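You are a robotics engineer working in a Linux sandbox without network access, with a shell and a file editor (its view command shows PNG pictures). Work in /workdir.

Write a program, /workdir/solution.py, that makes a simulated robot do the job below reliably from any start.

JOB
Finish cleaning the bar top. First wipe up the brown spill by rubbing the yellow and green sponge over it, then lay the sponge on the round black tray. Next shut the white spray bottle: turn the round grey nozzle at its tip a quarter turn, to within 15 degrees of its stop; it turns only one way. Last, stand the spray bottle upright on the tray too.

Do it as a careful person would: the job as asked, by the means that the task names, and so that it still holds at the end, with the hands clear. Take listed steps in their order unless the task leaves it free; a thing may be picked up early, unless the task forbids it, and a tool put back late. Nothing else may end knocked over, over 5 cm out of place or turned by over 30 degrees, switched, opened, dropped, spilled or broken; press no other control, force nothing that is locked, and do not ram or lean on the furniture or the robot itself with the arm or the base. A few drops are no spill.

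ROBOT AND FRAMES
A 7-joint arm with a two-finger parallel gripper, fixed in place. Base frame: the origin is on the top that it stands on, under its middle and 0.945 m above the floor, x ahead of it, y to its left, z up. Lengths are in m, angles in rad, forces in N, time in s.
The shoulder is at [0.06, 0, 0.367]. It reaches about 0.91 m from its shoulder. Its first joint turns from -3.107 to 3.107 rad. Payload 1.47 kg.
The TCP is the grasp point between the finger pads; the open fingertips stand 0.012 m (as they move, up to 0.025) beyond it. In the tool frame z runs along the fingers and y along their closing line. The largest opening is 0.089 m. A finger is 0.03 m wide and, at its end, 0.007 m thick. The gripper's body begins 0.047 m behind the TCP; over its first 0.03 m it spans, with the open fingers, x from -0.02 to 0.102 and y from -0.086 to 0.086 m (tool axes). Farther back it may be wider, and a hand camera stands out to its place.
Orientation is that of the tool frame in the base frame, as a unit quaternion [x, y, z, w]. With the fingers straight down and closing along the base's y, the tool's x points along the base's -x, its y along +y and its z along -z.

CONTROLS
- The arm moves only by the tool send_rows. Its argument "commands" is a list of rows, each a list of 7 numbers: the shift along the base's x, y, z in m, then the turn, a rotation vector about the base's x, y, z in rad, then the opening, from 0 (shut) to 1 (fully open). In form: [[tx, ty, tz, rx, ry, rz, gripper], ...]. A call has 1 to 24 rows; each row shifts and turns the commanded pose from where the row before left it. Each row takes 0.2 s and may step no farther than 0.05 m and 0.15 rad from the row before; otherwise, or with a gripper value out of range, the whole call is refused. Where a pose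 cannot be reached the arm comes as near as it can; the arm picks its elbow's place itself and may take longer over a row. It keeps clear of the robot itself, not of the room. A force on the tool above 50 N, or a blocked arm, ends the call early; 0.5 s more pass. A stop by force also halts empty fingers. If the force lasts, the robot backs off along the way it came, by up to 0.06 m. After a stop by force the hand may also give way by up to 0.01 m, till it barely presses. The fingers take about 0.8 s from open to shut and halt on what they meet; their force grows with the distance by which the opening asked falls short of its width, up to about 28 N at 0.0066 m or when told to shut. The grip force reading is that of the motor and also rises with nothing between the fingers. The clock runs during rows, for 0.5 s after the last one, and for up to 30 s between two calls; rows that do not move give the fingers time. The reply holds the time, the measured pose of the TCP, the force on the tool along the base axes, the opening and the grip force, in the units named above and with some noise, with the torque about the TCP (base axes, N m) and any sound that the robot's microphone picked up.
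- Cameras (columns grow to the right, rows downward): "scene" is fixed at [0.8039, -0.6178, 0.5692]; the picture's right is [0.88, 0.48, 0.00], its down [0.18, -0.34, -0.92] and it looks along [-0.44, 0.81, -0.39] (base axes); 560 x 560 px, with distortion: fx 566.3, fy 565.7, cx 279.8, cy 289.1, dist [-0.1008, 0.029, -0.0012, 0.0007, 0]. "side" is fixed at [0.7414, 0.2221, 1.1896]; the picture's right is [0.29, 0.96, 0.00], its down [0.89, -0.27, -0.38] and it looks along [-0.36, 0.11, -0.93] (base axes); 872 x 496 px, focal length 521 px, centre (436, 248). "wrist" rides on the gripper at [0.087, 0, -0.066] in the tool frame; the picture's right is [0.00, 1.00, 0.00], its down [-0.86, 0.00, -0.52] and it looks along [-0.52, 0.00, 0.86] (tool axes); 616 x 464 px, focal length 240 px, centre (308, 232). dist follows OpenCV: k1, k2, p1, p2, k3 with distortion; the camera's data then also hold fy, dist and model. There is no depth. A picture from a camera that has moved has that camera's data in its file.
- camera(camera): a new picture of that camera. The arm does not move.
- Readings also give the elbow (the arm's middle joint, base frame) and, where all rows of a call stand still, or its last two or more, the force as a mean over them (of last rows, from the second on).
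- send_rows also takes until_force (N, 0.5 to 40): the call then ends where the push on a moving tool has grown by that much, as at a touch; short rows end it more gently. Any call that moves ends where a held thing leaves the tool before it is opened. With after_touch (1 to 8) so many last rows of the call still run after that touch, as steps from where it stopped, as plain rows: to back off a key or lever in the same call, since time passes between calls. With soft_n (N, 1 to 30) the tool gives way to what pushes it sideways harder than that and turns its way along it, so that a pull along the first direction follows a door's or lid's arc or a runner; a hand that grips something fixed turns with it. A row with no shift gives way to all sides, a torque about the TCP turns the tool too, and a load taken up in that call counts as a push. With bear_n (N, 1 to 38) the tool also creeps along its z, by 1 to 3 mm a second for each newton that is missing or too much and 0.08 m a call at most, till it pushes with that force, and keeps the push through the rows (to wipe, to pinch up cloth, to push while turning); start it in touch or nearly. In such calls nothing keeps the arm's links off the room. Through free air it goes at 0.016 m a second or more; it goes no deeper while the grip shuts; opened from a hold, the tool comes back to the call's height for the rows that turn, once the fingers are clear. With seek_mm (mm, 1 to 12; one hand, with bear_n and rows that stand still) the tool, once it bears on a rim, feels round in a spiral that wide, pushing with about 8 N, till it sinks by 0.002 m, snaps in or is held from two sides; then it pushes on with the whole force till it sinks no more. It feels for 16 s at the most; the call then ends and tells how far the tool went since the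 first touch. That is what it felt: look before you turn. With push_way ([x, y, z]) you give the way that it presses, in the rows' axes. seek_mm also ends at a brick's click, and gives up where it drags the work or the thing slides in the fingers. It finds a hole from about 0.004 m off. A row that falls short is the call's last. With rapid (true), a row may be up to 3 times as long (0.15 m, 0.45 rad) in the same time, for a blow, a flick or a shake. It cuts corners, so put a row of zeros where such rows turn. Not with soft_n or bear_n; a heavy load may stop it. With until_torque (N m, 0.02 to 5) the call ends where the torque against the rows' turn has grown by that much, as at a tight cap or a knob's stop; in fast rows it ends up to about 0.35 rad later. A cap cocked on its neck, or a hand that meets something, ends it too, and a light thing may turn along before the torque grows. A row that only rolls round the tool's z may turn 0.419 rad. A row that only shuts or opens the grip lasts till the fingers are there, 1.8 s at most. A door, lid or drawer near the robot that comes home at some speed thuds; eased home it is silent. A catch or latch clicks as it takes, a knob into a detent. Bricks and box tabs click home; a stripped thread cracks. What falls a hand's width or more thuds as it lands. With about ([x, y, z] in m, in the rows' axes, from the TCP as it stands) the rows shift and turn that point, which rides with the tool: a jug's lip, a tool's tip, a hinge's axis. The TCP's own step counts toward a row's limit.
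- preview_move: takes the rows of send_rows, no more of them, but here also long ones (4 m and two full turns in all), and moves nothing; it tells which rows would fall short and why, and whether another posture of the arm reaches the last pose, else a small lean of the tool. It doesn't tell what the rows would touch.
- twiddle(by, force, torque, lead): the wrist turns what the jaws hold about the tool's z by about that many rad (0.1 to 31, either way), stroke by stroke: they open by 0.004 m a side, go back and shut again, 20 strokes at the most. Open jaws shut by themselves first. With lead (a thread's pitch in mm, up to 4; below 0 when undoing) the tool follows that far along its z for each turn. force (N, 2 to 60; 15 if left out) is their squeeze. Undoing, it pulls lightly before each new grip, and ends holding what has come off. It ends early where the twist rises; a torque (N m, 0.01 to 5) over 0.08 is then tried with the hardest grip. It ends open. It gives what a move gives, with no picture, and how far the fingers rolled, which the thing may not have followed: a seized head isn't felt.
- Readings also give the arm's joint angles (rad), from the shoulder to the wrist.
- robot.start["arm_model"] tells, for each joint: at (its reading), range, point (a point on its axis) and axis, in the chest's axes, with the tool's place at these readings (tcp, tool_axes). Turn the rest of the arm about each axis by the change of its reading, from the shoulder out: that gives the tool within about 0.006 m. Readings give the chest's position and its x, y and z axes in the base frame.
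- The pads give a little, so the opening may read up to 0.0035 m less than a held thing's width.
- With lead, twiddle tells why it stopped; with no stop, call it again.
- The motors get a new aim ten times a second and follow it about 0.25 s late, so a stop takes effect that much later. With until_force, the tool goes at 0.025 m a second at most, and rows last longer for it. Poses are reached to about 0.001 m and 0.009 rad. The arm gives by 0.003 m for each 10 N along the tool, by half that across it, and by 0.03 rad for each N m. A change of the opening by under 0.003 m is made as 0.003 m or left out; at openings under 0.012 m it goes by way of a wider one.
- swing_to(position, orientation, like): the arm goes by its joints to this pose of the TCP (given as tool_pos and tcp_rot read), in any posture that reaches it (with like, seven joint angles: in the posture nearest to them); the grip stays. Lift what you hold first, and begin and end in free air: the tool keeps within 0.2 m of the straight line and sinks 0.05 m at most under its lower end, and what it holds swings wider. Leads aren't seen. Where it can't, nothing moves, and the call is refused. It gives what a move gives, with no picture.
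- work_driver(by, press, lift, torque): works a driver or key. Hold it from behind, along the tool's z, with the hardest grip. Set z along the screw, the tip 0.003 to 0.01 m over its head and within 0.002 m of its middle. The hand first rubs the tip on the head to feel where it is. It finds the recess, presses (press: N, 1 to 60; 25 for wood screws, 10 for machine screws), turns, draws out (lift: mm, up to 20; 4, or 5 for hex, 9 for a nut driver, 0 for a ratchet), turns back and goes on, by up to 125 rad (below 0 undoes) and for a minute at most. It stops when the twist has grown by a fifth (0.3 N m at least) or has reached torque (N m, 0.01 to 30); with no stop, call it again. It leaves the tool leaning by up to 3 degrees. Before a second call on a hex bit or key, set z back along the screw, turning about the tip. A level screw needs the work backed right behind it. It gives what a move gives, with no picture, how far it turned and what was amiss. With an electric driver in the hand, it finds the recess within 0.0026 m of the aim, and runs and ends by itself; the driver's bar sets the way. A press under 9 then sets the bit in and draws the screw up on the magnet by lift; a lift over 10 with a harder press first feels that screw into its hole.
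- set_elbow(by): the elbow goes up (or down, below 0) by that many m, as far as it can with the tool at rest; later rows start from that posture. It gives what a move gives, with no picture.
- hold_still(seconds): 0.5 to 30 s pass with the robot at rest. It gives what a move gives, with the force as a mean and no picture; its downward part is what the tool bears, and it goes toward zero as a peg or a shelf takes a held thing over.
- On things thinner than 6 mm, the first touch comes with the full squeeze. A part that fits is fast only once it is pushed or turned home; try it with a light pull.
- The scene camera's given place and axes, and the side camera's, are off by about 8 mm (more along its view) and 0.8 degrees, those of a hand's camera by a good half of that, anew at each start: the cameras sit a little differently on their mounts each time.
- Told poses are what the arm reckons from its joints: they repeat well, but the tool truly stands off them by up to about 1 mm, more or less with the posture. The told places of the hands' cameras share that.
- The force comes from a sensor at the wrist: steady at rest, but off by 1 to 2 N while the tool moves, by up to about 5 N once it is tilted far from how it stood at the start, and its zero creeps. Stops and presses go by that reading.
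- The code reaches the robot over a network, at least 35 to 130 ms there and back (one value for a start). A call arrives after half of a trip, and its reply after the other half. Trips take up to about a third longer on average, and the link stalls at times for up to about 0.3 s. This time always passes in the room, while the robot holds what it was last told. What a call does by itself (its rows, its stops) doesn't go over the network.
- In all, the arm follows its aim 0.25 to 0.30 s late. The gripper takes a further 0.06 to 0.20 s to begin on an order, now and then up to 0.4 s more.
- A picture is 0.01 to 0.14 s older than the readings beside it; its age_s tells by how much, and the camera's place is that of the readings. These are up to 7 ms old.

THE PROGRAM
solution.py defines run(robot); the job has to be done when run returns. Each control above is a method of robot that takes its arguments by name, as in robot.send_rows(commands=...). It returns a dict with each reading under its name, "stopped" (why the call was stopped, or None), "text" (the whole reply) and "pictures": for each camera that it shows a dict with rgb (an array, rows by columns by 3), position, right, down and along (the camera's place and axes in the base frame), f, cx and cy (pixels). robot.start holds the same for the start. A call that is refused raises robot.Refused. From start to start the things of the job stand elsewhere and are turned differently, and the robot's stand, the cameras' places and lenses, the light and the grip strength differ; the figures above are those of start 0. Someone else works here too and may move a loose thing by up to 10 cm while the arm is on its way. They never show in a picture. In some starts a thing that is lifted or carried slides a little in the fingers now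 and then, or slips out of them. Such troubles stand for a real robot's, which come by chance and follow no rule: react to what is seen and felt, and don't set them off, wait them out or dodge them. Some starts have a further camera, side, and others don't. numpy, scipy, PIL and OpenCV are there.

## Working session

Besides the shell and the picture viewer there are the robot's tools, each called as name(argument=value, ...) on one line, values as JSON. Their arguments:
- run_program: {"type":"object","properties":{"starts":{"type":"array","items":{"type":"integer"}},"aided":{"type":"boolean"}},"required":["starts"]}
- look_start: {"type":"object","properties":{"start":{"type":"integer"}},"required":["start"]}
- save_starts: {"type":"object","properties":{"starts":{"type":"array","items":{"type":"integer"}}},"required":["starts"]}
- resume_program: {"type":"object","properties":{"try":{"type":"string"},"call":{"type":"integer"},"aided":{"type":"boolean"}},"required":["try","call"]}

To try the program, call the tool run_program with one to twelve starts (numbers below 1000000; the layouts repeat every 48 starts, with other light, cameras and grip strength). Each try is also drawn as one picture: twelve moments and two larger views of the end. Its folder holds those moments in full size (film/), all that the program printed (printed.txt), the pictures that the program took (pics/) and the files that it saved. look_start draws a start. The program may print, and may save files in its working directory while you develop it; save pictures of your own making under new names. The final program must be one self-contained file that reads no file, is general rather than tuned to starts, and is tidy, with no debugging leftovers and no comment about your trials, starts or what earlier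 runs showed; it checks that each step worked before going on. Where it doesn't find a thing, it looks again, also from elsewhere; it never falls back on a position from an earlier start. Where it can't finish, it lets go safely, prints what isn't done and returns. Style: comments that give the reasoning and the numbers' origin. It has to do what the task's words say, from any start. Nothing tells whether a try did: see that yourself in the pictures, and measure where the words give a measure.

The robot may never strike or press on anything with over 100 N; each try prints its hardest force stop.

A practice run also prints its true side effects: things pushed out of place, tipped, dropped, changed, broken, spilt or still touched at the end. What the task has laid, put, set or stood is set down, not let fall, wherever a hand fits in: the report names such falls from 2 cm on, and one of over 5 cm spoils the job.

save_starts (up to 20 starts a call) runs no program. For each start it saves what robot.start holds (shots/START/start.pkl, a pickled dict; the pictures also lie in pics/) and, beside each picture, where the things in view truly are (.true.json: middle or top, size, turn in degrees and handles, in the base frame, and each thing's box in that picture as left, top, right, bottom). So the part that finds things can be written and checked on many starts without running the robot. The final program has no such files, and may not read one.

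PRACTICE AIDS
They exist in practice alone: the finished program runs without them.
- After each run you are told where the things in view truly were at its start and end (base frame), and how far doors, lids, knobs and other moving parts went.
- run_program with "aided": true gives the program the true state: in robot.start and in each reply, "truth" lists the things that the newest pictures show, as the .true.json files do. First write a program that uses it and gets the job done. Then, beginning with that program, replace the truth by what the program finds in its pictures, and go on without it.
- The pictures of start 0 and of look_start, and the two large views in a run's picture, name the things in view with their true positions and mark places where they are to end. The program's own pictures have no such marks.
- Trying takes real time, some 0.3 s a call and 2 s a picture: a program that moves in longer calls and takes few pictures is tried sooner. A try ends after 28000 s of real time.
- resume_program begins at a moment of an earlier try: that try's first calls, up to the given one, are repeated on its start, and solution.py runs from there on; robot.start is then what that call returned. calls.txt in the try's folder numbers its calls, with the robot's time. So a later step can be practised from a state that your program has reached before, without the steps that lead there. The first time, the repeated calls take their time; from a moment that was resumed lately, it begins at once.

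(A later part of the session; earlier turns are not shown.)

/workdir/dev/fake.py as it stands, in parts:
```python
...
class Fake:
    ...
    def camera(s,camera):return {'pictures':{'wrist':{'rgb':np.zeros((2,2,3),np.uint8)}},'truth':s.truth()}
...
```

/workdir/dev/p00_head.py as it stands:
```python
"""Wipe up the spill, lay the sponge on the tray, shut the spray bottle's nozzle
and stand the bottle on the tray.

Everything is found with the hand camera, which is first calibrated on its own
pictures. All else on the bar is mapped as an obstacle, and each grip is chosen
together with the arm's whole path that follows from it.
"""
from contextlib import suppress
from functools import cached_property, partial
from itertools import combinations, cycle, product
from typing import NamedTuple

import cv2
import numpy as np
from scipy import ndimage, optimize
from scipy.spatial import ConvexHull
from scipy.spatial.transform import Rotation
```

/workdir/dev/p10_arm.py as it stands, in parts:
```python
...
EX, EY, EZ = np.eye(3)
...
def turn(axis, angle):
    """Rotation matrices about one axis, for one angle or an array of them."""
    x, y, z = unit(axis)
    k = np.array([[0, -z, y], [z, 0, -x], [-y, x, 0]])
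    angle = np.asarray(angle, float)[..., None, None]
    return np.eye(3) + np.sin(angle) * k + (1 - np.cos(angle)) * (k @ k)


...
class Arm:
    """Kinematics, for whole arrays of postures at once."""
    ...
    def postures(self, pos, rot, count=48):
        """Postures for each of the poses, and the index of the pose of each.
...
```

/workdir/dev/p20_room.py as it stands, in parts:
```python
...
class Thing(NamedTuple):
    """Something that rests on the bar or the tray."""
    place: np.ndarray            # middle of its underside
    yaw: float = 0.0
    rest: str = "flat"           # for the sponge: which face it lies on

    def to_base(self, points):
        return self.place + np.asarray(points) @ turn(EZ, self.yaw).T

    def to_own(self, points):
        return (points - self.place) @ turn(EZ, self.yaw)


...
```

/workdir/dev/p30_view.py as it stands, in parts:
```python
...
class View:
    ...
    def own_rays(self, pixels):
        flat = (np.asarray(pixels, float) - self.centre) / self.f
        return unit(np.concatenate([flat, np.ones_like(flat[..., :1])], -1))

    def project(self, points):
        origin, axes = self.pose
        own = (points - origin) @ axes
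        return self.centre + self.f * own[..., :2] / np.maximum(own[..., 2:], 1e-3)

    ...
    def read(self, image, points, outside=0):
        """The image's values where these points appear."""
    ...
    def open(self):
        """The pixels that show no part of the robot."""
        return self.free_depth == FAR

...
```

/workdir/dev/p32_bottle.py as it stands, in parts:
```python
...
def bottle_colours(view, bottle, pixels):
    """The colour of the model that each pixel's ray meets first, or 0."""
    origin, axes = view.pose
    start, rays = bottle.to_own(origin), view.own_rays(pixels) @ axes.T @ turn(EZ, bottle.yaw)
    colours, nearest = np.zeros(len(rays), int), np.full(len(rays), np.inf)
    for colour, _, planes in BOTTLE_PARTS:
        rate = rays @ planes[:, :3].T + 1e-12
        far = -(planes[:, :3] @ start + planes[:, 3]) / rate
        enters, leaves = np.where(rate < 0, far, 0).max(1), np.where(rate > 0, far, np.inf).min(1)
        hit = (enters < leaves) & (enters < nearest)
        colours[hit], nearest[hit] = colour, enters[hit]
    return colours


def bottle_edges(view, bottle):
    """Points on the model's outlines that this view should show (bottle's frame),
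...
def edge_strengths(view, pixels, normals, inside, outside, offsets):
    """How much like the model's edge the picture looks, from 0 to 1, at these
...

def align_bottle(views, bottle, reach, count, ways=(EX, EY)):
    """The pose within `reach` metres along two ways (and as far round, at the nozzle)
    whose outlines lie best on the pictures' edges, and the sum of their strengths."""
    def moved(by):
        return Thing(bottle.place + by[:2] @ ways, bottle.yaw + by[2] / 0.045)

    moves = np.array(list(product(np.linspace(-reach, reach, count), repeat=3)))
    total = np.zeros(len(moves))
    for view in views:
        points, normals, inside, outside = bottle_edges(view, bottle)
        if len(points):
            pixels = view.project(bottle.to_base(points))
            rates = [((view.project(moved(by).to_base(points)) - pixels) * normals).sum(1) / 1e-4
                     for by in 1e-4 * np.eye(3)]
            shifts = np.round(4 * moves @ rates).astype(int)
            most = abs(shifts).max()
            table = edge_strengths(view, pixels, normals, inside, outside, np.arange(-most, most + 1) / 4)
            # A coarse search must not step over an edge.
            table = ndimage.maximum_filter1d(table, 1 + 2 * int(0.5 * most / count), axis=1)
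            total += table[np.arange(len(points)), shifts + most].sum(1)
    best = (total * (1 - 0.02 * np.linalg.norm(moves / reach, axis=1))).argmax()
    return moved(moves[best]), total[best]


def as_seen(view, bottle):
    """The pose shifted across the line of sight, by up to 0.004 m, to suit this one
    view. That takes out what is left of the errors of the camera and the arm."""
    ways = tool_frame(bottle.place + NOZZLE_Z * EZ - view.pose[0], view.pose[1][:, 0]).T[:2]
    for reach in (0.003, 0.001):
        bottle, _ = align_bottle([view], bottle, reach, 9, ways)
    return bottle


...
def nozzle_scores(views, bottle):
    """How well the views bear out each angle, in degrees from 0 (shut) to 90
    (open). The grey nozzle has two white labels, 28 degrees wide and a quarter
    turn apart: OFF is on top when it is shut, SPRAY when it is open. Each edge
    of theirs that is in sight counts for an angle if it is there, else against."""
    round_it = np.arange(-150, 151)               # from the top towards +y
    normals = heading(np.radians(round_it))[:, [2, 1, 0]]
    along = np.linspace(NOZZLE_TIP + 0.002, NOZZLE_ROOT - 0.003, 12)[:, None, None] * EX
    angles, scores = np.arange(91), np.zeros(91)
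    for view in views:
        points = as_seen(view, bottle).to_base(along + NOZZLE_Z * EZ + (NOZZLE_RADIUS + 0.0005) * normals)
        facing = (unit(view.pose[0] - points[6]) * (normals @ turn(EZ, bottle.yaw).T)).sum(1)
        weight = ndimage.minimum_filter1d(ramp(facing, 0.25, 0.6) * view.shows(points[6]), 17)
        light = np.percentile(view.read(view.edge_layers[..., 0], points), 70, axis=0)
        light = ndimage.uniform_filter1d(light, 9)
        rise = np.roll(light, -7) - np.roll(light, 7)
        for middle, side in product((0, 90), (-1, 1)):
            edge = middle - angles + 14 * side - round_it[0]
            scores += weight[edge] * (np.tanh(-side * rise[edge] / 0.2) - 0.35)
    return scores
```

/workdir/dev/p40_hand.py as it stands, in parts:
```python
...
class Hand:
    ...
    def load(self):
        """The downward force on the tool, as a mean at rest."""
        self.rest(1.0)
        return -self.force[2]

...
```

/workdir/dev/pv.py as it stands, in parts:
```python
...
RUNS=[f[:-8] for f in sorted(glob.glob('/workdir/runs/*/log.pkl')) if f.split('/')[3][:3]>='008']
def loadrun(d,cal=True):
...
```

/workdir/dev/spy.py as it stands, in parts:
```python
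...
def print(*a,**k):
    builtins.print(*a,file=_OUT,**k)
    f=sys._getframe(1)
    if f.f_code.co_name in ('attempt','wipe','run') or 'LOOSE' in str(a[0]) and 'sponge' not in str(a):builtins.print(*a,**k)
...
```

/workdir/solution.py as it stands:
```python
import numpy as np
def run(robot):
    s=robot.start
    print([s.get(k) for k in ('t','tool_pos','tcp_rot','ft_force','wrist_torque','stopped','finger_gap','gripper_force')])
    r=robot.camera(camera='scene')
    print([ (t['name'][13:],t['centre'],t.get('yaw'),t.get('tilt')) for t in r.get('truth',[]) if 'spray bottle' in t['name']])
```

```bash
cd /workdir; cp dev/clean_29.py solution.py; for f in runs/02[5-8]_*/spy.txt runs/03[2-4]_*/spy.txt; do echo "$f: slid $(grep -h '    slid' $f | awk '{print $2}' | tr '\n' ' ') | tilt $(grep -h '    hangs' $f | awk '{print $NF}' | tr '\n' ' ')"; done; sed -n '/plan plan_carry/,$p' runs/034_start475775/spy.txt | grep -v "swing_to\|plan look\|PIC" | grep -n "carry_bottle\|hangs\|slid\|move_bottle<stand" | cut -c1-200 | head -90
```

```text
runs/025_start1002/spy.txt: slid 0.000 0.0 0.000 0.0 0.000 0.0 0.000 0.0 0.000 0.0  | tilt 1 0 0 1 1 1 6 6 0 0 0 0 0 0 0 0 1 
runs/025_start1003/spy.txt: slid 0.000 0.0 0.000 0.0 0.000 0.0 0.000 0.0 0.000 0.0  | tilt 0 0 0 0 0 0 0 1 1 0 0 0 0 0 0 0 0 0 
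runs/025_start1011/spy.txt: slid 0.012 0.012 0.012 0.012 0.015 0.015 0.012 0.012  | tilt 0 0 1 1 1 1 1 1 1 
runs/025_start1013/spy.txt: slid  | tilt 
runs/025_start238/spy.txt: slid 0.000 0.0 0.000 0.0 0.000 0.0 0.000 0.0  | tilt 0 0 0 1 0 0 0 0 0 
runs/025_start239/spy.txt: slid 0.000 0.0 0.003 0.003 0.000 0.0 0.000 0.0  | tilt 1 1 5 6 6 6 5 6 6 
runs/028_start1011/spy.txt: slid 0.000 0.000 0.000 0.000  | tilt 0 0 0 0 0 0 0 0 0 
runs/028_start1013/spy.txt: slid 0.000 0.000 0.000 0.000  | tilt 1 1 1 1 1 1 1 1 1 
runs/028_start211/spy.txt: slid 0.009 0.009 0.009 0.009 0.009  | tilt 2 2 2 2 2 2 2 2 2 
runs/028_start229/spy.txt: slid 0.000 0.000 0.000 0.000  | tilt 3 3 3 3 3 3 3 3 3 
runs/028_start232/spy.txt: slid 0.012 0.000 0.000 0.000 0.000  | tilt 0 0 1 0 0 0 1 1 1 
runs/028_start239/spy.txt: slid 0.000 0.000 0.006 0.000  | tilt 0 0 1 0 0 1 0 0 0 
runs/032_start16/spy.txt: slid 0.000 0.000 0.000 0.000  | tilt 0 0 0 1 0 0 0 0 1 0 1 0 0 0 0 0 1 1 
runs/032_start211/spy.txt: slid 0.000 0.000 0.000 0.000 0.000  | tilt 0 0 0 0 0 0 1 0 1 1 1 1 1 1 1 1 1 1 
runs/032_start239/spy.txt: slid 0.000 0.000 0.000 0.000 0.000  | tilt 0 0 0 0 0 1 0 0 0 3 3 3 3 3 3 3 3 3 
runs/032_start452656/spy.txt: slid 0.000 0.000 0.000 0.000 0.000  | tilt 0 0 0 0 0 0 0 0 0 0 0 0 0 0 0 0 0 0 
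runs/034_start475775/spy.txt: slid 0.000 0.000 0.000 0.000 0.000  | tilt 1 1 1 1 1 1 0 0 1 0 0 1 1 1 1 1 1 1 
19:141 move_bottle<stand_bottle<attempt send_rows t 245.3 [0.2274, 0.3541, 0.3552] F [0.1, 0.7, -0.2] M [-0.07, -0.01, -0.02] gap 0.0577 0.2   
20:146 move_bottle<stand_bottle<attempt send_rows t 251.8 [0.3423, 0.3467, 0.1787] F [-3.5, 1.0, 1.0] M [-0.01, -0.15, 0.04] gap 0.0577 0.1   
21:147 bottle_in_place<move_bottle<stand_bottle hold_still t 252.8 [0.3422, 0.3466, 0.1787] F [-3.5, 0.9, 0.9] M [0.0, -0.15, 0.04] gap 0.0577 0.1   
23:149 move_bottle<stand_bottle<attempt hold_still t 254.5 [0.3422, 0.3466, 0.1787] F [-3.5, 0.8, 1.1] M [-0.01, -0.17, 0.02] gap 0.0577 0.1   
24:150 move_bottle<stand_bottle<attempt send_rows t 257.1 [0.2735, 0.3609, 0.1793] F [-3.6, 1.0, 1.2] M [-0.01, -0.18, 0.05] gap 0.0577 0.0   
25:151 move_bottle<stand_bottle<attempt send_rows t 257.9 [0.2737, 0.3599, 0.1815] F [-3.6, 1.1, 1.0] M [-0.01, -0.16, 0.07] gap 0.0577 0.1   
26:152 move_bottle<stand_bottle<attempt send_rows t 259.1 [0.2738, 0.3598, 0.1815] F [-3.6, 1.1, 1.3] M [-0.02, -0.2, 0.06] gap 0.0455 0.1   
27:153 move_bottle<stand_bottle<attempt send_rows t 260.2 [0.2737, 0.3599, 0.1877] F [-3.7, 1.1, 1.2] M [-0.01, -0.19, 0.05] gap 0.0455 0.0   
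28:154 move_bottle<stand_bottle<attempt send_rows t 261.4 [0.2737, 0.3599, 0.1876] F [-3.7, 1.0, 1.3] M [-0.01, -0.2, 0.04] gap 0.0389 0.0   
29:155 move_bottle<stand_bottle<attempt send_rows t 263.6 [0.2738, 0.36, 0.1877] F [-3.2, 1.7, 1.6] M [-0.02, -0.14, 0.04] gap 0.0319 28.3   
31:156 carry_bottle<move_bottle<stand_bottle send_rows t 265.0 [0.2725, 0.3596, 0.2343] F [-3.6, 0.7, -6.6] M [-0.04, -0.28, 0.01] gap 0.0319 28.4   
32:    hangs True lean [-0.01  -0.025  0.008] load 7.7 1
34:157 carry_bottle<move_bottle<stand_bottle send_rows t 266.2 [0.2953, 0.3704, 0.2348] F [-3.7, 0.8, -6.8] M [-0.06, -0.26, -0.04] gap 0.0319 28.0   
35:    hangs True lean [-0.051  0.016 -0.001] load 7.9 1
37:158 carry_bottle<move_bottle<stand_bottle send_rows t 267.3 [0.3149, 0.3811, 0.2353] F [-4.3, 0.9, -6.4] M [-0.12, -0.26, -0.09] gap 0.0319 27.6   
38:    hangs True lean [-0.052 -0.02   0.035] load 7.5 1
40:159 carry_bottle<move_bottle<stand_bottle send_rows t 268.3 [0.3363, 0.3917, 0.2341] F [-4.0, 1.3, -7.1] M [-0.07, -0.19, -0.07] gap 0.0319 27.3   
41:    hangs True lean [ 0.02   0.087 -0.041] load 8.2 1
43:160 carry_bottle<move_bottle<stand_bottle send_rows t 269.3 [0.3559, 0.4025, 0.2359] F [-3.5, 1.1, -6.6] M [-0.13, -0.25, -0.14] gap 0.0319 27.9   
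44:    hangs True lean [-0.072 -0.082  0.002] load 7.7 1
46:161 carry_bottle<move_bottle<stand_bottle send_rows t 271.1 [0.3773, 0.4138, 0.2351] F [-3.7, 1.1, -7.0] M [-0.11, -0.2, -0.19] gap 0.0319 27.6   
47:    hangs True lean [-0.051  0.055 -0.009] load 8.1 1
49:162 carry_bottle<move_bottle<stand_bottle send_rows t 272.1 [0.3973, 0.4235, 0.2351] F [-4.0, 1.4, -7.0] M [-0.13, -0.18, -0.23] gap 0.0319 27.7   
50:    hangs True lean [-0.042  0.006  0.007] load 8.1 0
52:163 carry_bottle<move_bottle<stand_bottle send_rows t 273.3 [0.4186, 0.4348, 0.2349] F [-3.6, 1.3, -7.1] M [-0.13, -0.16, -0.24] gap 0.0319 28.2   
53:    hangs True lean [-0.01   0.017 -0.003] load 8.2 0
55:164 carry_bottle<move_bottle<stand_bottle send_rows t 274.3 [0.4383, 0.4444, 0.2343] F [-3.8, 1.5, -7.2] M [-0.13, -0.14, -0.3] gap 0.0319 28.3   
56:    hangs True lean [-0.062  0.017 -0.003] load 8.3 1
75:182 let_go<move_bottle<stand_bottle send_rows t 296.6 [0.482, 0.3902, 0.1792] F [-3.5, 1.6, 0.7] M [-0.05, -0.08, -0.27] gap 0.0577 0.0   
82:199 move_bottle<stand_bottle<attempt send_rows t 326.8 [0.4113, 0.4891, 0.3546] F [0.2, 0.1, -0.3] M [-0.02, 0.02, -0.01] gap 0.0577 0.1   
83:206 move_bottle<stand_bottle<attempt send_rows t 336.5 [0.3583, 0.4208, 0.1876] F [-0.5, 2.0, -2.3] M [0.11, -0.34, -0.31] gap 0.0577 0.1   
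84:207 bottle_in_place<move_bottle<stand_bottle hold_still t 337.5 [0.3583, 0.4207, 0.1875] F [-0.5, 1.9, -2.3] M [0.11, -0.33, -0.3] gap 0.0577 0.0   
86:209 move_bottle<stand_bottle<attempt hold_still t 339.2 [0.3583, 0.4207, 0.1875] F [-0.5, 1.9, -2.1] M [0.11, -0.31, -0.29] gap 0.0577 0.1   
87:210 move_bottle<stand_bottle<attempt send_rows t 341.6 [0.4226, 0.4484, 0.1806] F [-0.2, 2.0, -2.3] M [0.11, -0.32, -0.3] gap 0.0577 0.1   
88:211 move_bottle<stand_bottle<attempt send_rows t 342.4 [0.4221, 0.4485, 0.1827] F [-0.4, 1.9, -2.0] M [0.1, -0.29, -0.28] gap 0.0577 0.1   
89:212 move_bottle<stand_bottle<attempt send_rows t 343.8 [0.4222, 0.4485, 0.1829] F [-0.3, 1.9, -2.2] M [0.11, -0.31, -0.29] gap 0.0455 0.0   
90:213 move_bottle<stand_bottle<attempt send_rows t 344.8 [0.4221, 0.4486, 0.1896] F [-0.3, 2.0, -2.3] M [0.11, -0.33, -0.3] gap 0.0455 0.1   
91:214 move_bottle<stand_bottle<attempt send_rows t 346.0 [0.4219, 0.4484, 0.1891] F [-0.4, 2.1, -2.1] M [0.11, -0.31, -0.31] gap 0.0383 0.2   
92:215 move_bottle<stand_bottle<attempt send_rows t 347.4 [0.4221, 0.4487, 0.1891] F [0.2, 2.7, -2.1] M [0.09, -0.33, -0.28] gap 0.0339 27.6   
94:216 carry_bottle<move_bottle<stand_bottle send_rows t 348.8 [0.4213, 0.4478, 0.2358] F [-0.6, 1.8, -10.1] M [0.08, -0.24, -0.27] gap 0.0313 28.2   
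95:    hangs True lean [ 0.023  0.015 -0.006] load 8.0 0
97:217 carry_bottle<move_bottle<stand_bottle send_rows t 350.0 [0.4423, 0.4277, 0.2363] F [-0.2, 1.8, -10.2] M [0.06, -0.26, -0.26] gap 0.0307 28.1   
98:    hangs True lean [ 0.007  0.012 -0.005] load 8.1 0
100:218 carry_bottle<move_bottle<stand_bottle send_rows t 351.2 [0.464, 0.4063, 0.2356] F [-0.1, 1.9, -10.3] M [0.03, -0.28, -0.29] gap 0.0307 27.9   
101:    hangs True lean [-0.031  0.015 -0.007] load 8.2 1
102:219 slide<carry_bottle<move_bottle hold_still t 352.3 [0.4637, 0.4064, 0.236] F [-0.1, 1.7, -10.4] M [0.05, -0.3, -0.26] gap 0.0307 27.5   
103:    slid 0.000
105:221 carry_bottle<move_bottle<stand_bottle send_rows t 353.8 [0.4835, 0.3859, 0.2359] F [0.1, 1.8, -10.1] M [0.01, -0.26, -0.27] gap 0.0307 27.6   
106:    hangs True lean [ 0.02  -0.022  0.01 ] load 8.0 1
107:222 slide<carry_bottle<move_bottle hold_still t 354.8 [0.4834, 0.3859, 0.2362] F [0.1, 1.6, -10.2] M [0.02, -0.27, -0.23] gap 0.0307 28.0   
108:    slid 0.000
110:224 carry_bottle<move_bottle<stand_bottle send_rows t 356.4 [0.504, 0.3656, 0.2361] F [0.1, 1.6, -10.5] M [-0.01, -0.29, -0.24] gap 0.0307 28.2   
111:    hangs True lean [ 0.033  0.032 -0.005] load 8.4 1
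112:225 slide<carry_bottle<move_bottle hold_still t 357.4 [0.5039, 0.3658, 0.2364] F [0.2, 1.7, -10.4] M [-0.01, -0.29, -0.26] gap 0.0307 28.5   
113:    slid 0.000
115:227 carry_bottle<move_bottle<stand_bottle send_rows t 359.2 [0.5253, 0.3445, 0.2357] F [-0.2, 1.4, -10.4] M [-0.03, -0.27, -0.21] gap 0.0307 27.9   
116:    hangs True lean [ 0.03  -0.019  0.003] load 8.3 1
117:228 slide<carry_bottle<move_bottle hold_still t 360.2 [0.5254, 0.3443, 0.2359] F [-0.1, 1.4, -10.5] M [-0.03, -0.32, -0.21] gap 0.0307 28.3   
118:    slid 0.000
120:230 carry_bottle<move_bottle<stand_bottle send_rows t 361.7 [0.5458, 0.3243, 0.2359] F [0.2, 1.8, -10.4] M [-0.06, -0.29, -0.27] gap 0.0307 28.0   
121:    hangs True lean [-0.062  0.025  0.002] load 8.3 1
122:231 slide<carry_bottle<move_bottle hold_still t 362.8 [0.5457, 0.3243, 0.2362] F [0.2, 1.7, -10.4] M [-0.06, -0.29, -0.26] gap 0.0307 28.2   
123:    slid 0.000
125:233 carry_bottle<move_bottle<stand_bottle send_rows t 364.4 [0.5661, 0.3035, 0.2358] F [0.5, 1.6, -10.2] M [-0.07, -0.27, -0.26] gap 0.0307 28.3   
126:    hangs True lean [ 0.011 -0.018  0.012] load 8.1 1
128:234 carry_bottle<move_bottle<stand_bottle send_rows t 365.6 [0.5874, 0.2824, 0.2361] F [-0.1, 1.7, -10.5] M [-0.1, -0.3, -0.22] gap 0.0307 27.6   
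129:    hangs True lean [ 0.043  0.04  -0.001] load 8.4 1
149:253 let_go<move_bottle<stand_bottle send_rows t 389.1 [0.5213, 0.3018, 0.1922] F [0.4, 1.6, -2.5] M [-0.12, -0.36, -0.25] gap 0.058 0.0   
```

```bash
cd /workdir; cat > solution.py <<'E'
import numpy as np
def run(robot):
    s=robot.start
    print([s.get(k) for k in ('t','tool_pos','tcp_rot','ft_force','wrist_torque','stopped','finger_gap','gripper_force')])
    r=robot.camera(camera='scene')
    print([ (t['name'][13:],t['centre'],t.get('yaw'),t.get('tilt')) for t in r.get('truth',[]) if 'spray bottle' in t['name']])
E
cp solution.py dev/peek.py
```

```text
(no output)
```

resume_program(try="033_start475775", call=143, aided=true)

```text
start 475775: the program ran to its end; ended at 234 s after 1 calls; force stops 0; side effects: spray is still touched; picture: runs/045_start475775/film.png
truly, at the start (base frame, m): sponge middle [0.544, 0.622, 0.016]; round tray middle [0.636, 0.212, 0.012], turned -135.0 degrees; spray bottle nozzle middle [0.213, 0.373, 0.259], turned to 90.0 degrees (shut 0.0, open 90.0); spray bottle middle [0.261, 0.363, 0.135], turned -11.0 degrees; spray bottle trigger middle [0.225, 0.37, 0.225], turned to -0.0 degrees (shut 0.0, open 20.0)
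truly, at the end (base frame, m): sponge middle [0.702, 0.235, 0.02]; round tray middle [0.636, 0.212, 0.012], turned -135.0 degrees; spray bottle nozzle middle [0.213, 0.376, 0.302], turned to 0.0 degrees (shut 0.0, open 90.0); spray bottle middle [0.261, 0.362, 0.178], turned -13.0 degrees; spray bottle trigger middle [0.225, 0.372, 0.268], turned to -0.0 degrees (shut 0.0, open 20.0); coaster middle [0.403, 0.113, 0.003], turned -127.0 degrees; sugar dish middle [0.293, -0.011, 0.014], turned -135.0 degrees
truly, parts that move: spray bottle nozzle turns from 0 (shut) to 90 (open) degrees: 90 at the start, 0 to 90 on the way, 0 at the end; spray bottle trigger turns from 0 (shut) to 20 (open) degrees: -0 at the start, -0 to -0 on the way, -0 at the end
[234.1, [0.2646, 0.3521, 0.2387], [0.555, 0.602, 0.39, -0.422], [-1.8, 1.5, -7.8], [-0.12, -0.12, -0.25], None, 0.0319, 27.8]
[('nozzle', [0.213, 0.376, 0.302], None, None), ('', [0.261, 0.362, 0.178], -13.0, 1), ('trigger', [0.225, 0.372, 0.268], None, None)]
```

resume_program(try="033_start475775", call=147, aided=true)

```text
start 475775: the program ran to its end; ended at 239 s after 1 calls; force stops 0; side effects: spray is still touched; picture: runs/046_start475775/film.png
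truly, at the start (base frame, m): sponge middle [0.544, 0.622, 0.016]; round tray middle [0.636, 0.212, 0.012], turned -135.0 degrees; spray bottle nozzle middle [0.213, 0.373, 0.259], turned to 90.0 degrees (shut 0.0, open 90.0); spray bottle middle [0.261, 0.363, 0.135], turned -11.0 degrees; spray bottle trigger middle [0.225, 0.37, 0.225], turned to -0.0 degrees (shut 0.0, open 20.0)
truly, at the end (base frame, m): sponge middle [0.702, 0.235, 0.02]; round tray middle [0.636, 0.212, 0.012], turned -135.0 degrees; spray bottle nozzle middle [0.331, 0.351, 0.278], turned to 0.0 degrees (shut 0.0, open 90.0); spray bottle middle [0.376, 0.305, 0.161], turned -37.0 degrees; spray bottle trigger middle [0.342, 0.339, 0.246], turned to -0.0 degrees (shut 0.0, open 20.0); coaster middle [0.403, 0.113, 0.003], turned -127.0 degrees; plain tall glass middle [0.484, -0.039, 0.113], turned -135.0 degrees; sugar dish middle [0.293, -0.011, 0.014], turned -135.0 degrees; scored flap middle [0.786, 0.363, 0.095], turned to 0.0 degrees (shut 0.0, open 80.0)
truly, parts that move: spray bottle nozzle turns from 0 (shut) to 90 (open) degrees: 90 at the start, 0 to 90 on the way, 0 at the end; spray bottle trigger turns from 0 (shut) to 20 (open) degrees: -0 at the start, -0 to -0 on the way, -0 at the end; scored flap turns from 0 (shut) to 80 (open) degrees: 0 at the start, 0 to 0 on the way, 0 at the end
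[239.3, [0.3696, 0.305, 0.2385], [0.692, 0.436, 0.489, -0.304], [-1.2, 1.8, -8.9], [0.1, -0.05, -0.26], None, 0.0339, 27.6]
[('nozzle', [0.331, 0.351, 0.278], None, None), ('', [0.376, 0.305, 0.161], -37.0, 8), ('trigger', [0.342, 0.339, 0.246], None, None)]
```

```bash
cd /workdir; cp dev/clean_29.py solution.py; cat dev/pv.py; grep -n "hangs\|carry_bottle<" runs/025_start239/spy.txt | cut -c1-190 | head -30; cat dev/fault.py | head -70
```

```text
import sys,pickle,glob,time,os
exec(''.join(open('/workdir/dev/'+f).read() for f in 'p00_head.py p10_arm.py p20_room.py truthworld.py p30_view.py'.split()+[f for f in ['p31_find.py','p32_bottle.py','p33_map.py'] if os.path.exists('/workdir/dev/'+f)]))
np.set_printoptions(precision=4,suppress=True,linewidth=200)
RUNS=[f[:-8] for f in sorted(glob.glob('/workdir/runs/*/log.pkl')) if f.split('/')[3][:3]>='008']
def loadrun(d,cal=True):
    if not os.path.isdir(str(d)):d=[r for r in RUNS if r.endswith('start%s'%d) or str(d)==r.split('/')[-1]][-1]
    D=pickle.load(open(d+'/log.pkl','rb'));A=Arm(D['start']);M=Mount();V=[]
    for e in D['log']:
        pic=dict(e['pic'],rgb=cv2.imdecode(e['png'],1));v=View(pic,M,e.get('tool') or A.pose(e['q']),e['gap'],A.balls(np.array(e['q']),hand_balls(e['gap'])));v.e=e;v.who=e['who'];v.T=e['truth'];V.append(v)
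    if cal:
        if os.path.exists(d+'/mount.npy'):M.error=np.load(d+'/mount.npy');M.balance(V[:10])
        else:M.calibrate(V[:10]);np.save(d+'/mount.npy',M.error)
    return A,M,V
def sheet(ims,cols,w,name='/workdir/dev/v.png'):
    ims=[cv2.resize(np.ascontiguousarray(i if i.ndim==3 else np.dstack([i]*3)).astype(np.uint8),(w,int(w*i.shape[0]/i.shape[1])),interpolation=cv2.INTER_AREA if w<i.shape[1] else cv2.INTER_NEAREST) for i in ims]
    h=max(i.shape[0] for i in ims);S=np.zeros((h*-(-len(ims)//cols),w*cols,3),np.uint8)
    for k,i in enumerate(ims):S[k//cols*h:k//cols*h+i.shape[0],k%cols*w:k%cols*w+w]=i
    cv2.imwrite(name,S[...,::-1])
def truebottle(v):
    W=TW(v.T);return Thing(W.b+(v.T['spray bottle']['centre'][2]-.135)*EZ*(v.T['spray bottle']['centre'][2]>.1375),W.by)
def drawb(v,b,r=70,k=3):
    u=np.round(v.project(b.to_base([-.012,0,.235]))).astype(int);I=np.pad(v.rgb,((r,r),(r,r),(0,0)))[max(u[1],0):max(u[1],0)+2*r,max(u[0],0):max(u[0],0)+2*r]
    if I.size==0:return np.zeros((2*r*k,2*r*k,3),np.uint8)
    I=cv2.resize(I,None,fx=k,fy=k,interpolation=cv2.INTER_CUBIC);P,n,i,o=bottle_edges(v,b)
    for p,c in zip(v.project(b.to_base(P)),i):cv2.circle(I,tuple(np.round((p-np.maximum(u,0)+r+.5)*k-.5).astype(int)),1,[0,(255,0,0),(255,0,255),(255,255,0)][c],-1)
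    return I
237:195 carry_bottle<stand_bottle<attempt send_rows t 317.2 [0.2635, 0.3529, 0.2385] F [-0.5, -3.2, -8.8] M [0.23, -0.08, -0.11] gap 0.0318 27.2   
238:    hangs True lean [-0.014  0.042 -0.034] load 8.0 1
240:196 carry_bottle<stand_bottle<attempt send_rows t 318.6 [0.3019, 0.3367, 0.2391] F [-0.7, -3.7, -8.3] M [0.16, -0.06, -0.03] gap 0.0318 28.2   
241:    hangs True lean [ 0.099 -0.059  0.022] load 7.5 1
243:197 carry_bottle<stand_bottle<attempt send_rows t 320.0 [0.3391, 0.3211, 0.2392] F [-0.6, -4.1, -8.2] M [0.25, -0.06, 0.09] gap 0.0315 27.8   
244:    hangs True lean [0.132 0.094 0.009] load 7.4 5
246:198 carry_bottle<stand_bottle<attempt send_rows t 321.4 [0.3773, 0.3063, 0.2388] F [-0.5, -4.5, -8.2] M [0.27, -0.05, 0.23] gap 0.0315 28.2   
247:    hangs True lean [0.157 0.009 0.011] load 7.4 6
248:199 slide<carry_bottle<stand_bottle hold_still t 322.5 [0.3769, 0.3058, 0.2383] F [-0.7, -4.6, -8.2] M [0.27, -0.06, 0.22] gap 0.0315 27.4   
249:200 slide<carry_bottle<stand_bottle PIC 40 rss 500 peak 536
253:201 carry_bottle<stand_bottle<attempt send_rows t 324.2 [0.4158, 0.2912, 0.2385] F [-0.7, -4.7, -7.8] M [0.23, -0.03, 0.34] gap 0.0315 27.8   
254:    hangs True lean [ 0.12  -0.062 -0.004] load 7.0 6
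255:202 slide<carry_bottle<stand_bottle hold_still t 325.3 [0.415, 0.2907, 0.239] F [-0.6, -4.8, -7.8] M [0.24, -0.03, 0.36] gap 0.0315 28.0   
256:203 slide<carry_bottle<stand_bottle PIC 41 rss 500 peak 536
259:204 carry_bottle<stand_bottle<attempt send_rows t 326.4 [0.4153, 0.2908, 0.2415] F [-0.5, -4.8, -8.0] M [0.25, -0.04, 0.36] gap 0.0315 27.8   
261:205 carry_bottle<stand_bottle<attempt send_rows t 327.8 [0.4526, 0.2762, 0.2418] F [-0.5, -4.9, -7.9] M [0.25, -0.03, 0.47] gap 0.0315 27.5   
262:    hangs True lean [ 0.143 -0.009 -0.   ] load 7.1 6
263:206 slide<carry_bottle<stand_bottle hold_still t 328.9 [0.4525, 0.2759, 0.2417] F [-0.5, -4.8, -8.0] M [0.25, -0.04, 0.46] gap 0.0315 28.2   
264:207 slide<carry_bottle<stand_bottle PIC 42 rss 500 peak 536
268:208 carry_bottle<stand_bottle<attempt send_rows t 330.7 [0.4911, 0.2616, 0.2394] F [-0.6, -4.4, -7.5] M [0.22, 0.01, 0.54] gap 0.0315 27.5   
269:    hangs True lean [ 0.079 -0.084  0.01 ] load 6.7 5
270:209 slide<carry_bottle<stand_bottle hold_still t 331.9 [0.4909, 0.2615, 0.2394] F [-0.6, -4.8, -7.7] M [0.22, 0.0, 0.55] gap 0.0315 28.0   
271:210 slide<carry_bottle<stand_bottle PIC 43 rss 500 peak 536
275:211 carry_bottle<stand_bottle<attempt send_rows t 333.6 [0.5302, 0.2461, 0.2379] F [-0.4, -4.8, -8.2] M [0.23, -0.03, 0.59] gap 0.0315 28.0   
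276:    hangs True lean [ 0.052  0.005 -0.014] load 7.4 6
278:212 carry_bottle<stand_bottle<attempt send_rows t 335.8 [0.5683, 0.2316, 0.2394] F [-0.4, -4.5, -7.7] M [0.21, 0.01, 0.61] gap 0.0315 28.1   
279:    hangs True lean [ 0.022 -0.082  0.006] load 6.9 6
PLAN={'0.071 0.449 0.461': [('loose', 7, 0.036)], '0.442 0.160 0.451': [('loose', 4, 0.036)], '0.393 -0.153 0.445': [('slide', 3, 0.02)], '0.213 0.330 0.417': [('loose', 8, 0.038)]}

FAULTS=[];LEG=[0]
def _due(name):
    for f in FAULTS:
        if f[0]==name:FAULTS.remove(f);builtins.print('FAULT',f);print('FAULT',f);return f
def _shift(t,f):return t._replace(place=t.place+np.array([f[1],f[2],0]),yaw=t.yaw+f[3])
def _hook(method,name,attr):
    g=getattr(Job,method)
    def h(s,*a,**k):
        f=_due(name)
        if f:setattr(s.room,attr,_shift(getattr(s.room,attr),f))
        return g(s,*a,**k)
    h.__name__=method;setattr(Job,method,h)
_hook('wipe','sponge','sponge');_hook('turn_nozzle','nozzle','bottle');_hook('lay_sponge','tray','tray');_hook('shut_nozzle','early','bottle')
_bw=Job.bottle_ways
def _b(s):
    f=_due('neck')
    if f:s.room.bottle=_shift(s.room.bottle,f)
    f=_due('tray2')
    if f:s.room.tray=_shift(s.room.tray,f);s.room.sponge=_shift(s.room.sponge,f)
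    return _bw(s)
Job.bottle_ways=_b
_sl=Job.slide
def _slide(s):
    r=_sl(s);print('    slide',r,'true',TRUTH.get('spray bottle',{}).get('centre'),s.held_thing().place);return r
Job.slide=_slide
_send=Hand.send
def _s(s,steps,**o):
    fr=sys._getframe(1);names=[]
    while fr is not None:names.append(fr.f_code.co_name);fr=fr.f_back
    j=JOB[0];name=None
    if j.holds=='sponge' and len(steps)>5:
        if 'carry_sponge' in names:name='drop_lay' if 'lay_sponge' in names else 'drop_carry'
        elif 'bear_n' in o:name='drop_wipe'
    if j.holds=='bottle' and 'carry_bottle' in names:
        LEG[0]+=1
        for f in FAULTS:
            if f[0] in ('slide','loose') and f[1]==LEG[0]:
                FAULTS.remove(f);builtins.print('FAULT',f);print('FAULT',f);keep=s.opening;z=s.pose[0][2]
                if f[0]=='slide':
                    _send(s,[[0,0,-.005,0,0,0]]*14,until_force=6);s.opening=.036;_send(s,np.zeros((2,6)))
                    _send(s,[[0,0,f[2]/4,0,0,0]]*4);s.opening=keep;_send(s,np.zeros((2,6)))
                    _send(s,[[0,0,(z-s.pose[0][2])/4,0,0,0]]*4)
                else:
                    s.opening=f[2];_send(s,np.zeros((3,6)));s.opening=keep;_send(s,np.zeros((2,6)))
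                break
    f=name and _due(name)
    if not f:return _send(s,steps,**o)
    k=max(1,int(f[1]*len(steps)));_send(s,steps[:k],**o);keep=s.opening
    s.opening=f[2];_send(s,np.zeros((2,6)))
    if len(f)>3:_send(s,[np.r_[f[3],0,0,0]]*2)
    if name=='drop_wipe':
        _send(s,[[0,0,.02,0,0,0]]*2+list(steps[k:k+6]));k+=6
    s.opening=keep;_send(s,np.zeros((2,6)))
    if name=='drop_wipe':_send(s,[[0,0,-.02,0,0,0]]*2)
    return _send(s,steps[k:],**o)
Hand.send=_s
_run2=run
def run(robot):
    FAULTS[:]=PLAN.get('%.3f %.3f %.3f'%tuple(robot.start['tool_pos']),[])
    _run2(robot)
```

```bash
cd /workdir/dev; cp p50_job.py p50_bak33.py; cp p32_bottle.py p32_bak33.py; cp p20_room.py p20_bak33.py; cp p40_hand.py p40_bak33.py; cat > inhand_data.py <<'E'
# gathers in-hand pictures with truth into inhand.pkl
exec(open('/workdir/dev/pv.py').read())
out=[]
for d in RUNS:
    if d.split('/')[-1][:3]<'020':continue
    D=pickle.load(open(d+'/log.pkl','rb'))
    idx=[k for k,e in enumerate(D['log']) if (e['who'].startswith('slide') or e['who'].startswith('leave_neck') and not D['log'][k-1]['who'].startswith('leave_neck'))]
    if not idx:continue
    A,M,V=loadrun(d)
    for k in idx:
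        e=D['log'][k];T=e['truth']
        out.append(dict(run=d.split('/')[-1],k=k,e={a:b for a,b in e.items() if a!='truth'},T={a:b for a,b in T.items() if 'spray' in a},err=M.error,bar=M.bar_colour,start=D['start']))
    print(d,len(idx),[(D['log'][k]['truth'].get('spray bottle',{}).get('tilt')) for k in idx],flush=True)
    del V
pickle.dump(out,open('inhand.pkl','wb'))
E
OMP_NUM_THREADS=1 timeout 570 python inhand_data.py
```

```text
/workdir/runs/021_start1011 4 [3, 3, 3, 3]
/workdir/runs/021_start1017 3 [0, 0, 1]
/workdir/runs/022_start1002 9 [1, 3, 0, 1, 1, 0, 0, 1, 0]
/workdir/runs/022_start1003 8 [4, 0, 0, 0, 0, 0, 0, 0]
/workdir/runs/022_start1004 8 [7, 0, 0, 0, 0, 1, 0, 0]
/workdir/runs/022_start1011 5 [0, 0, 0, 0, 0]
/workdir/runs/022_start1013 8 [4, 1, 1, 1, 1, 1, 1, 0]
/workdir/runs/022_start1017 7 [2, 4, 4, 4, 4, 4, 0]
/workdir/runs/023_start228 6 [None, None, None, None, None, None]
/workdir/runs/023_start229 5 [None, None, None, None, None]
/workdir/runs/023_start230 6 [None, None, None, None, None, None]
/workdir/runs/023_start231 5 [None, None, None, None, None]
/workdir/runs/023_start232 6 [None, None, None, None, None, None]
/workdir/runs/023_start233 6 [None, None, None, None, None, None]
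/workdir/runs/024_start234 4 [None, None, None, None]
/workdir/runs/024_start235 5 [None, None, None, None, None]
/workdir/runs/024_start236 6 [None, None, None, None, None, None]
/workdir/runs/024_start237 6 [None, None, None, None, None, None]
/workdir/runs/024_start238 8 [None, None, None, None, None, None, None, None]
/workdir/runs/024_start239 9 [None, None, None, None, None, None, None, None, None]
/workdir/runs/025_start1002 7 [1, 1, 1, 1, 0, 0, 0]
/workdir/runs/025_start1003 7 [0, 0, 0, 0, 0, 0, 0]
/workdir/runs/025_start1011 5 [1, 1, 1, 1, 0]
/workdir/runs/025_start238 5 [1, 0, 0, 0, 0]
/workdir/runs/025_start239 5 [6, 6, 6, 5, 0]
/workdir/runs/028_start1011 5 [0, 0, 0, 0, 0]
/workdir/runs/028_start1013 5 [1, 1, 1, 1, 0]
/workdir/runs/028_start211 6 [2, 2, 2, 2, 2, 1]
/workdir/runs/028_start229 5 [3, 3, 3, 3, 1]
/workdir/runs/028_start232 6 [1, 0, 0, 0, 1, 0]
/workdir/runs/028_start239 5 [0, 0, 1, 0, 0]
/workdir/runs/032_start16 6 [0, 0, 0, 0, 0, 0]
/workdir/runs/032_start211 7 [0, 1, 1, 1, 1, 1, 0]
/workdir/runs/032_start239 7 [0, 3, 3, 3, 3, 3, 0]
/workdir/runs/032_start452656 7 [0, 0, 0, 0, 0, 0, 0]
/workdir/runs/034_start475775 7 [0, 1, 1, 1, 1, 1, 0]
```

```bash
cd /workdir/dev; python - <<'E'
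s=open('p20_room.py').read()
s=s.replace('''    """Something that rests on the bar or the tray."""
    place: np.ndarray            # middle of its underside
    yaw: float = 0.0
    rest: str = "flat"           # for the sponge: which face it lies on

    def to_base(self, points):
        return self.place + np.asarray(points) @ turn(EZ, self.yaw).T

    def to_own(self, points):
        return (points - self.place) @ turn(EZ, self.yaw)
''','''    """The pose of one of the job's things."""
    place: np.ndarray            # middle of its underside
    yaw: float = 0.0
    rest: str = "flat"           # for the sponge: which face it lies on
    lean: np.ndarray = np.eye(3)     # for the bottle in the fingers: a further rotation

    @property
    def rot(self):
        return self.lean @ turn(EZ, self.yaw)

    def to_base(self, points):
        return self.place + np.asarray(points) @ self.rot.T

    def to_own(self, points):
        return (points - self.place) @ self.rot
''')
open('p20_room.py','w').write(s)
s=open('p32_bottle.py').read()
s=s.replace("view.own_rays(pixels) @ axes.T @ turn(EZ, bottle.yaw)","view.own_rays(pixels) @ axes.T @ bottle.rot")
s=s.replace("(normals @ turn(EZ, bottle.yaw).T)","(normals @ bottle.rot.T)")
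old=s[s.index('def align_bottle('):s.index('def as_seen(')]
new='''def edge_sums(views, moved, moves, spacing):
    """For each of these small moves: how well the outlines of the pose `moved(move)` lie
    on the pictures' edges. A coarse search must not step over an edge, so edges are
    widened by the moves' `spacing`, as a share of the largest shift."""
    total, bottle = np.zeros(len(moves)), moved(0 * moves[0])
    for view in views:
        points, normals, inside, outside = bottle_edges(view, bottle)
        if len(points):
            pixels = view.project(bottle.to_base(points))
            rates = [((view.project(moved(by).to_base(points)) - pixels) * normals).sum(1) / 1e-4
                     for by in 1e-4 * np.eye(moves.shape[1])]
            shifts = np.round(4 * moves @ rates).astype(int)
            most = abs(shifts).max()
            table = edge_strengths(view, pixels, normals, inside, outside, np.arange(-most, most + 1) / 4)
            table = ndimage.maximum_filter1d(table, 1 + 2 * int(0.5 * most * spacing), axis=1)
            total += table[np.arange(len(points)), shifts + most].sum(1)
    return total


def align_bottle(views, bottle, reach, count, ways=(EX, EY)):
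    """The pose within `reach` metres along two ways (and as far round, at the nozzle)
    whose outlines lie best on the pictures' edges, and the sum of their strengths."""
    def moved(by):
        return Thing(bottle.place + by[:2] @ ways, bottle.yaw + by[2] / 0.045)

    moves = np.array(list(product(np.linspace(-reach, reach, count), repeat=3)))
    total = edge_sums(views, moved, moves, 1 / count)
    best = (total * (1 - 0.02 * np.linalg.norm(moves / reach, axis=1))).argmax()
    return moved(moves[best]), total[best]


'''
s=s.replace(old,new)
open('p32_bottle.py','w').write(s)
E
cat > inhand_add.py <<'E'
exec(open('/workdir/dev/pv.py').read())
import json
from PIL import Image
out=[o for o in pickle.load(open('inhand.pkl','rb')) if o['run']!='033_start475775']
ref=[o for o in out if o['run']=='034_start475775'][0];e=ref['e']
ax=np.column_stack([e['pic'][n] for n in('right','down','along')]);Rtc=e['tool'][1].T@ax;ptc=e['tool'][1].T@(np.array(e['pic']['position'])-e['tool'][0])
A=Arm(ref['start'])
def T(mid,noz,yaw,tilt):return {'spray bottle':dict(centre=mid,yaw=yaw,tilt=tilt),'spray bottle nozzle':dict(centre=noz)}
tr={176:T([0.376,0.305,0.161],[0.331,0.351,0.278],-37,8),187:T([0.478,0.255,0.179],[0.464,0.318,0.296],-68,9)}
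for n in (176,180,184,187):
    f='/workdir/runs/033_start475775/pics/%d_wrist'%n;j=json.load(open(f+'.json'));rgb=np.array(Image.open(f+'.png').convert('RGB'))
    ax=Rotation.from_matrix(np.column_stack([j[k] for k in('right','down','along')])).as_matrix();R=ax@Rtc.T;p=np.array(j['position'])-R@ptc
    Q,_=A.postures(p,R);q=Q[np.linalg.norm(Q-[.62,.64,.05,2.6,.4,-1.3,0],axis=1).argmin()]
    out.append(dict(run='033_start475775',k=n,e=dict(who='slide',pic=dict(e['pic'],**{k:j[k] for k in('position','right','down','along')}),png=cv2.imencode('.png',rgb)[1],tool=(p,R),gap=.0339,q=q),T=tr.get(n,{}),err=ref['err'],bar=ref['bar'],start=ref['start']));print(p,q)
pickle.dump(out,open('inhand.pkl','wb'))
E
OMP_NUM_THREADS=1 python inhand_add.py
```

```text
[0.3695 0.3046 0.2389] [ 0.5243  0.4846 -0.1388  2.8113 -0.7104 -1.3762 -0.0623]
[0.4045 0.2909 0.257 ] [ 0.3663  0.3958  0.0466  2.8356 -0.518  -1.2945 -0.0623]
[0.4391 0.2752 0.2663] [ 0.3258  0.353   0.1324  2.8258 -0.3078 -1.2411 -0.0623]
[0.4768 0.2601 0.2569] [ 0.3848  0.4189  0.1352  2.7562 -0.0708 -1.2506 -0.0623]
```

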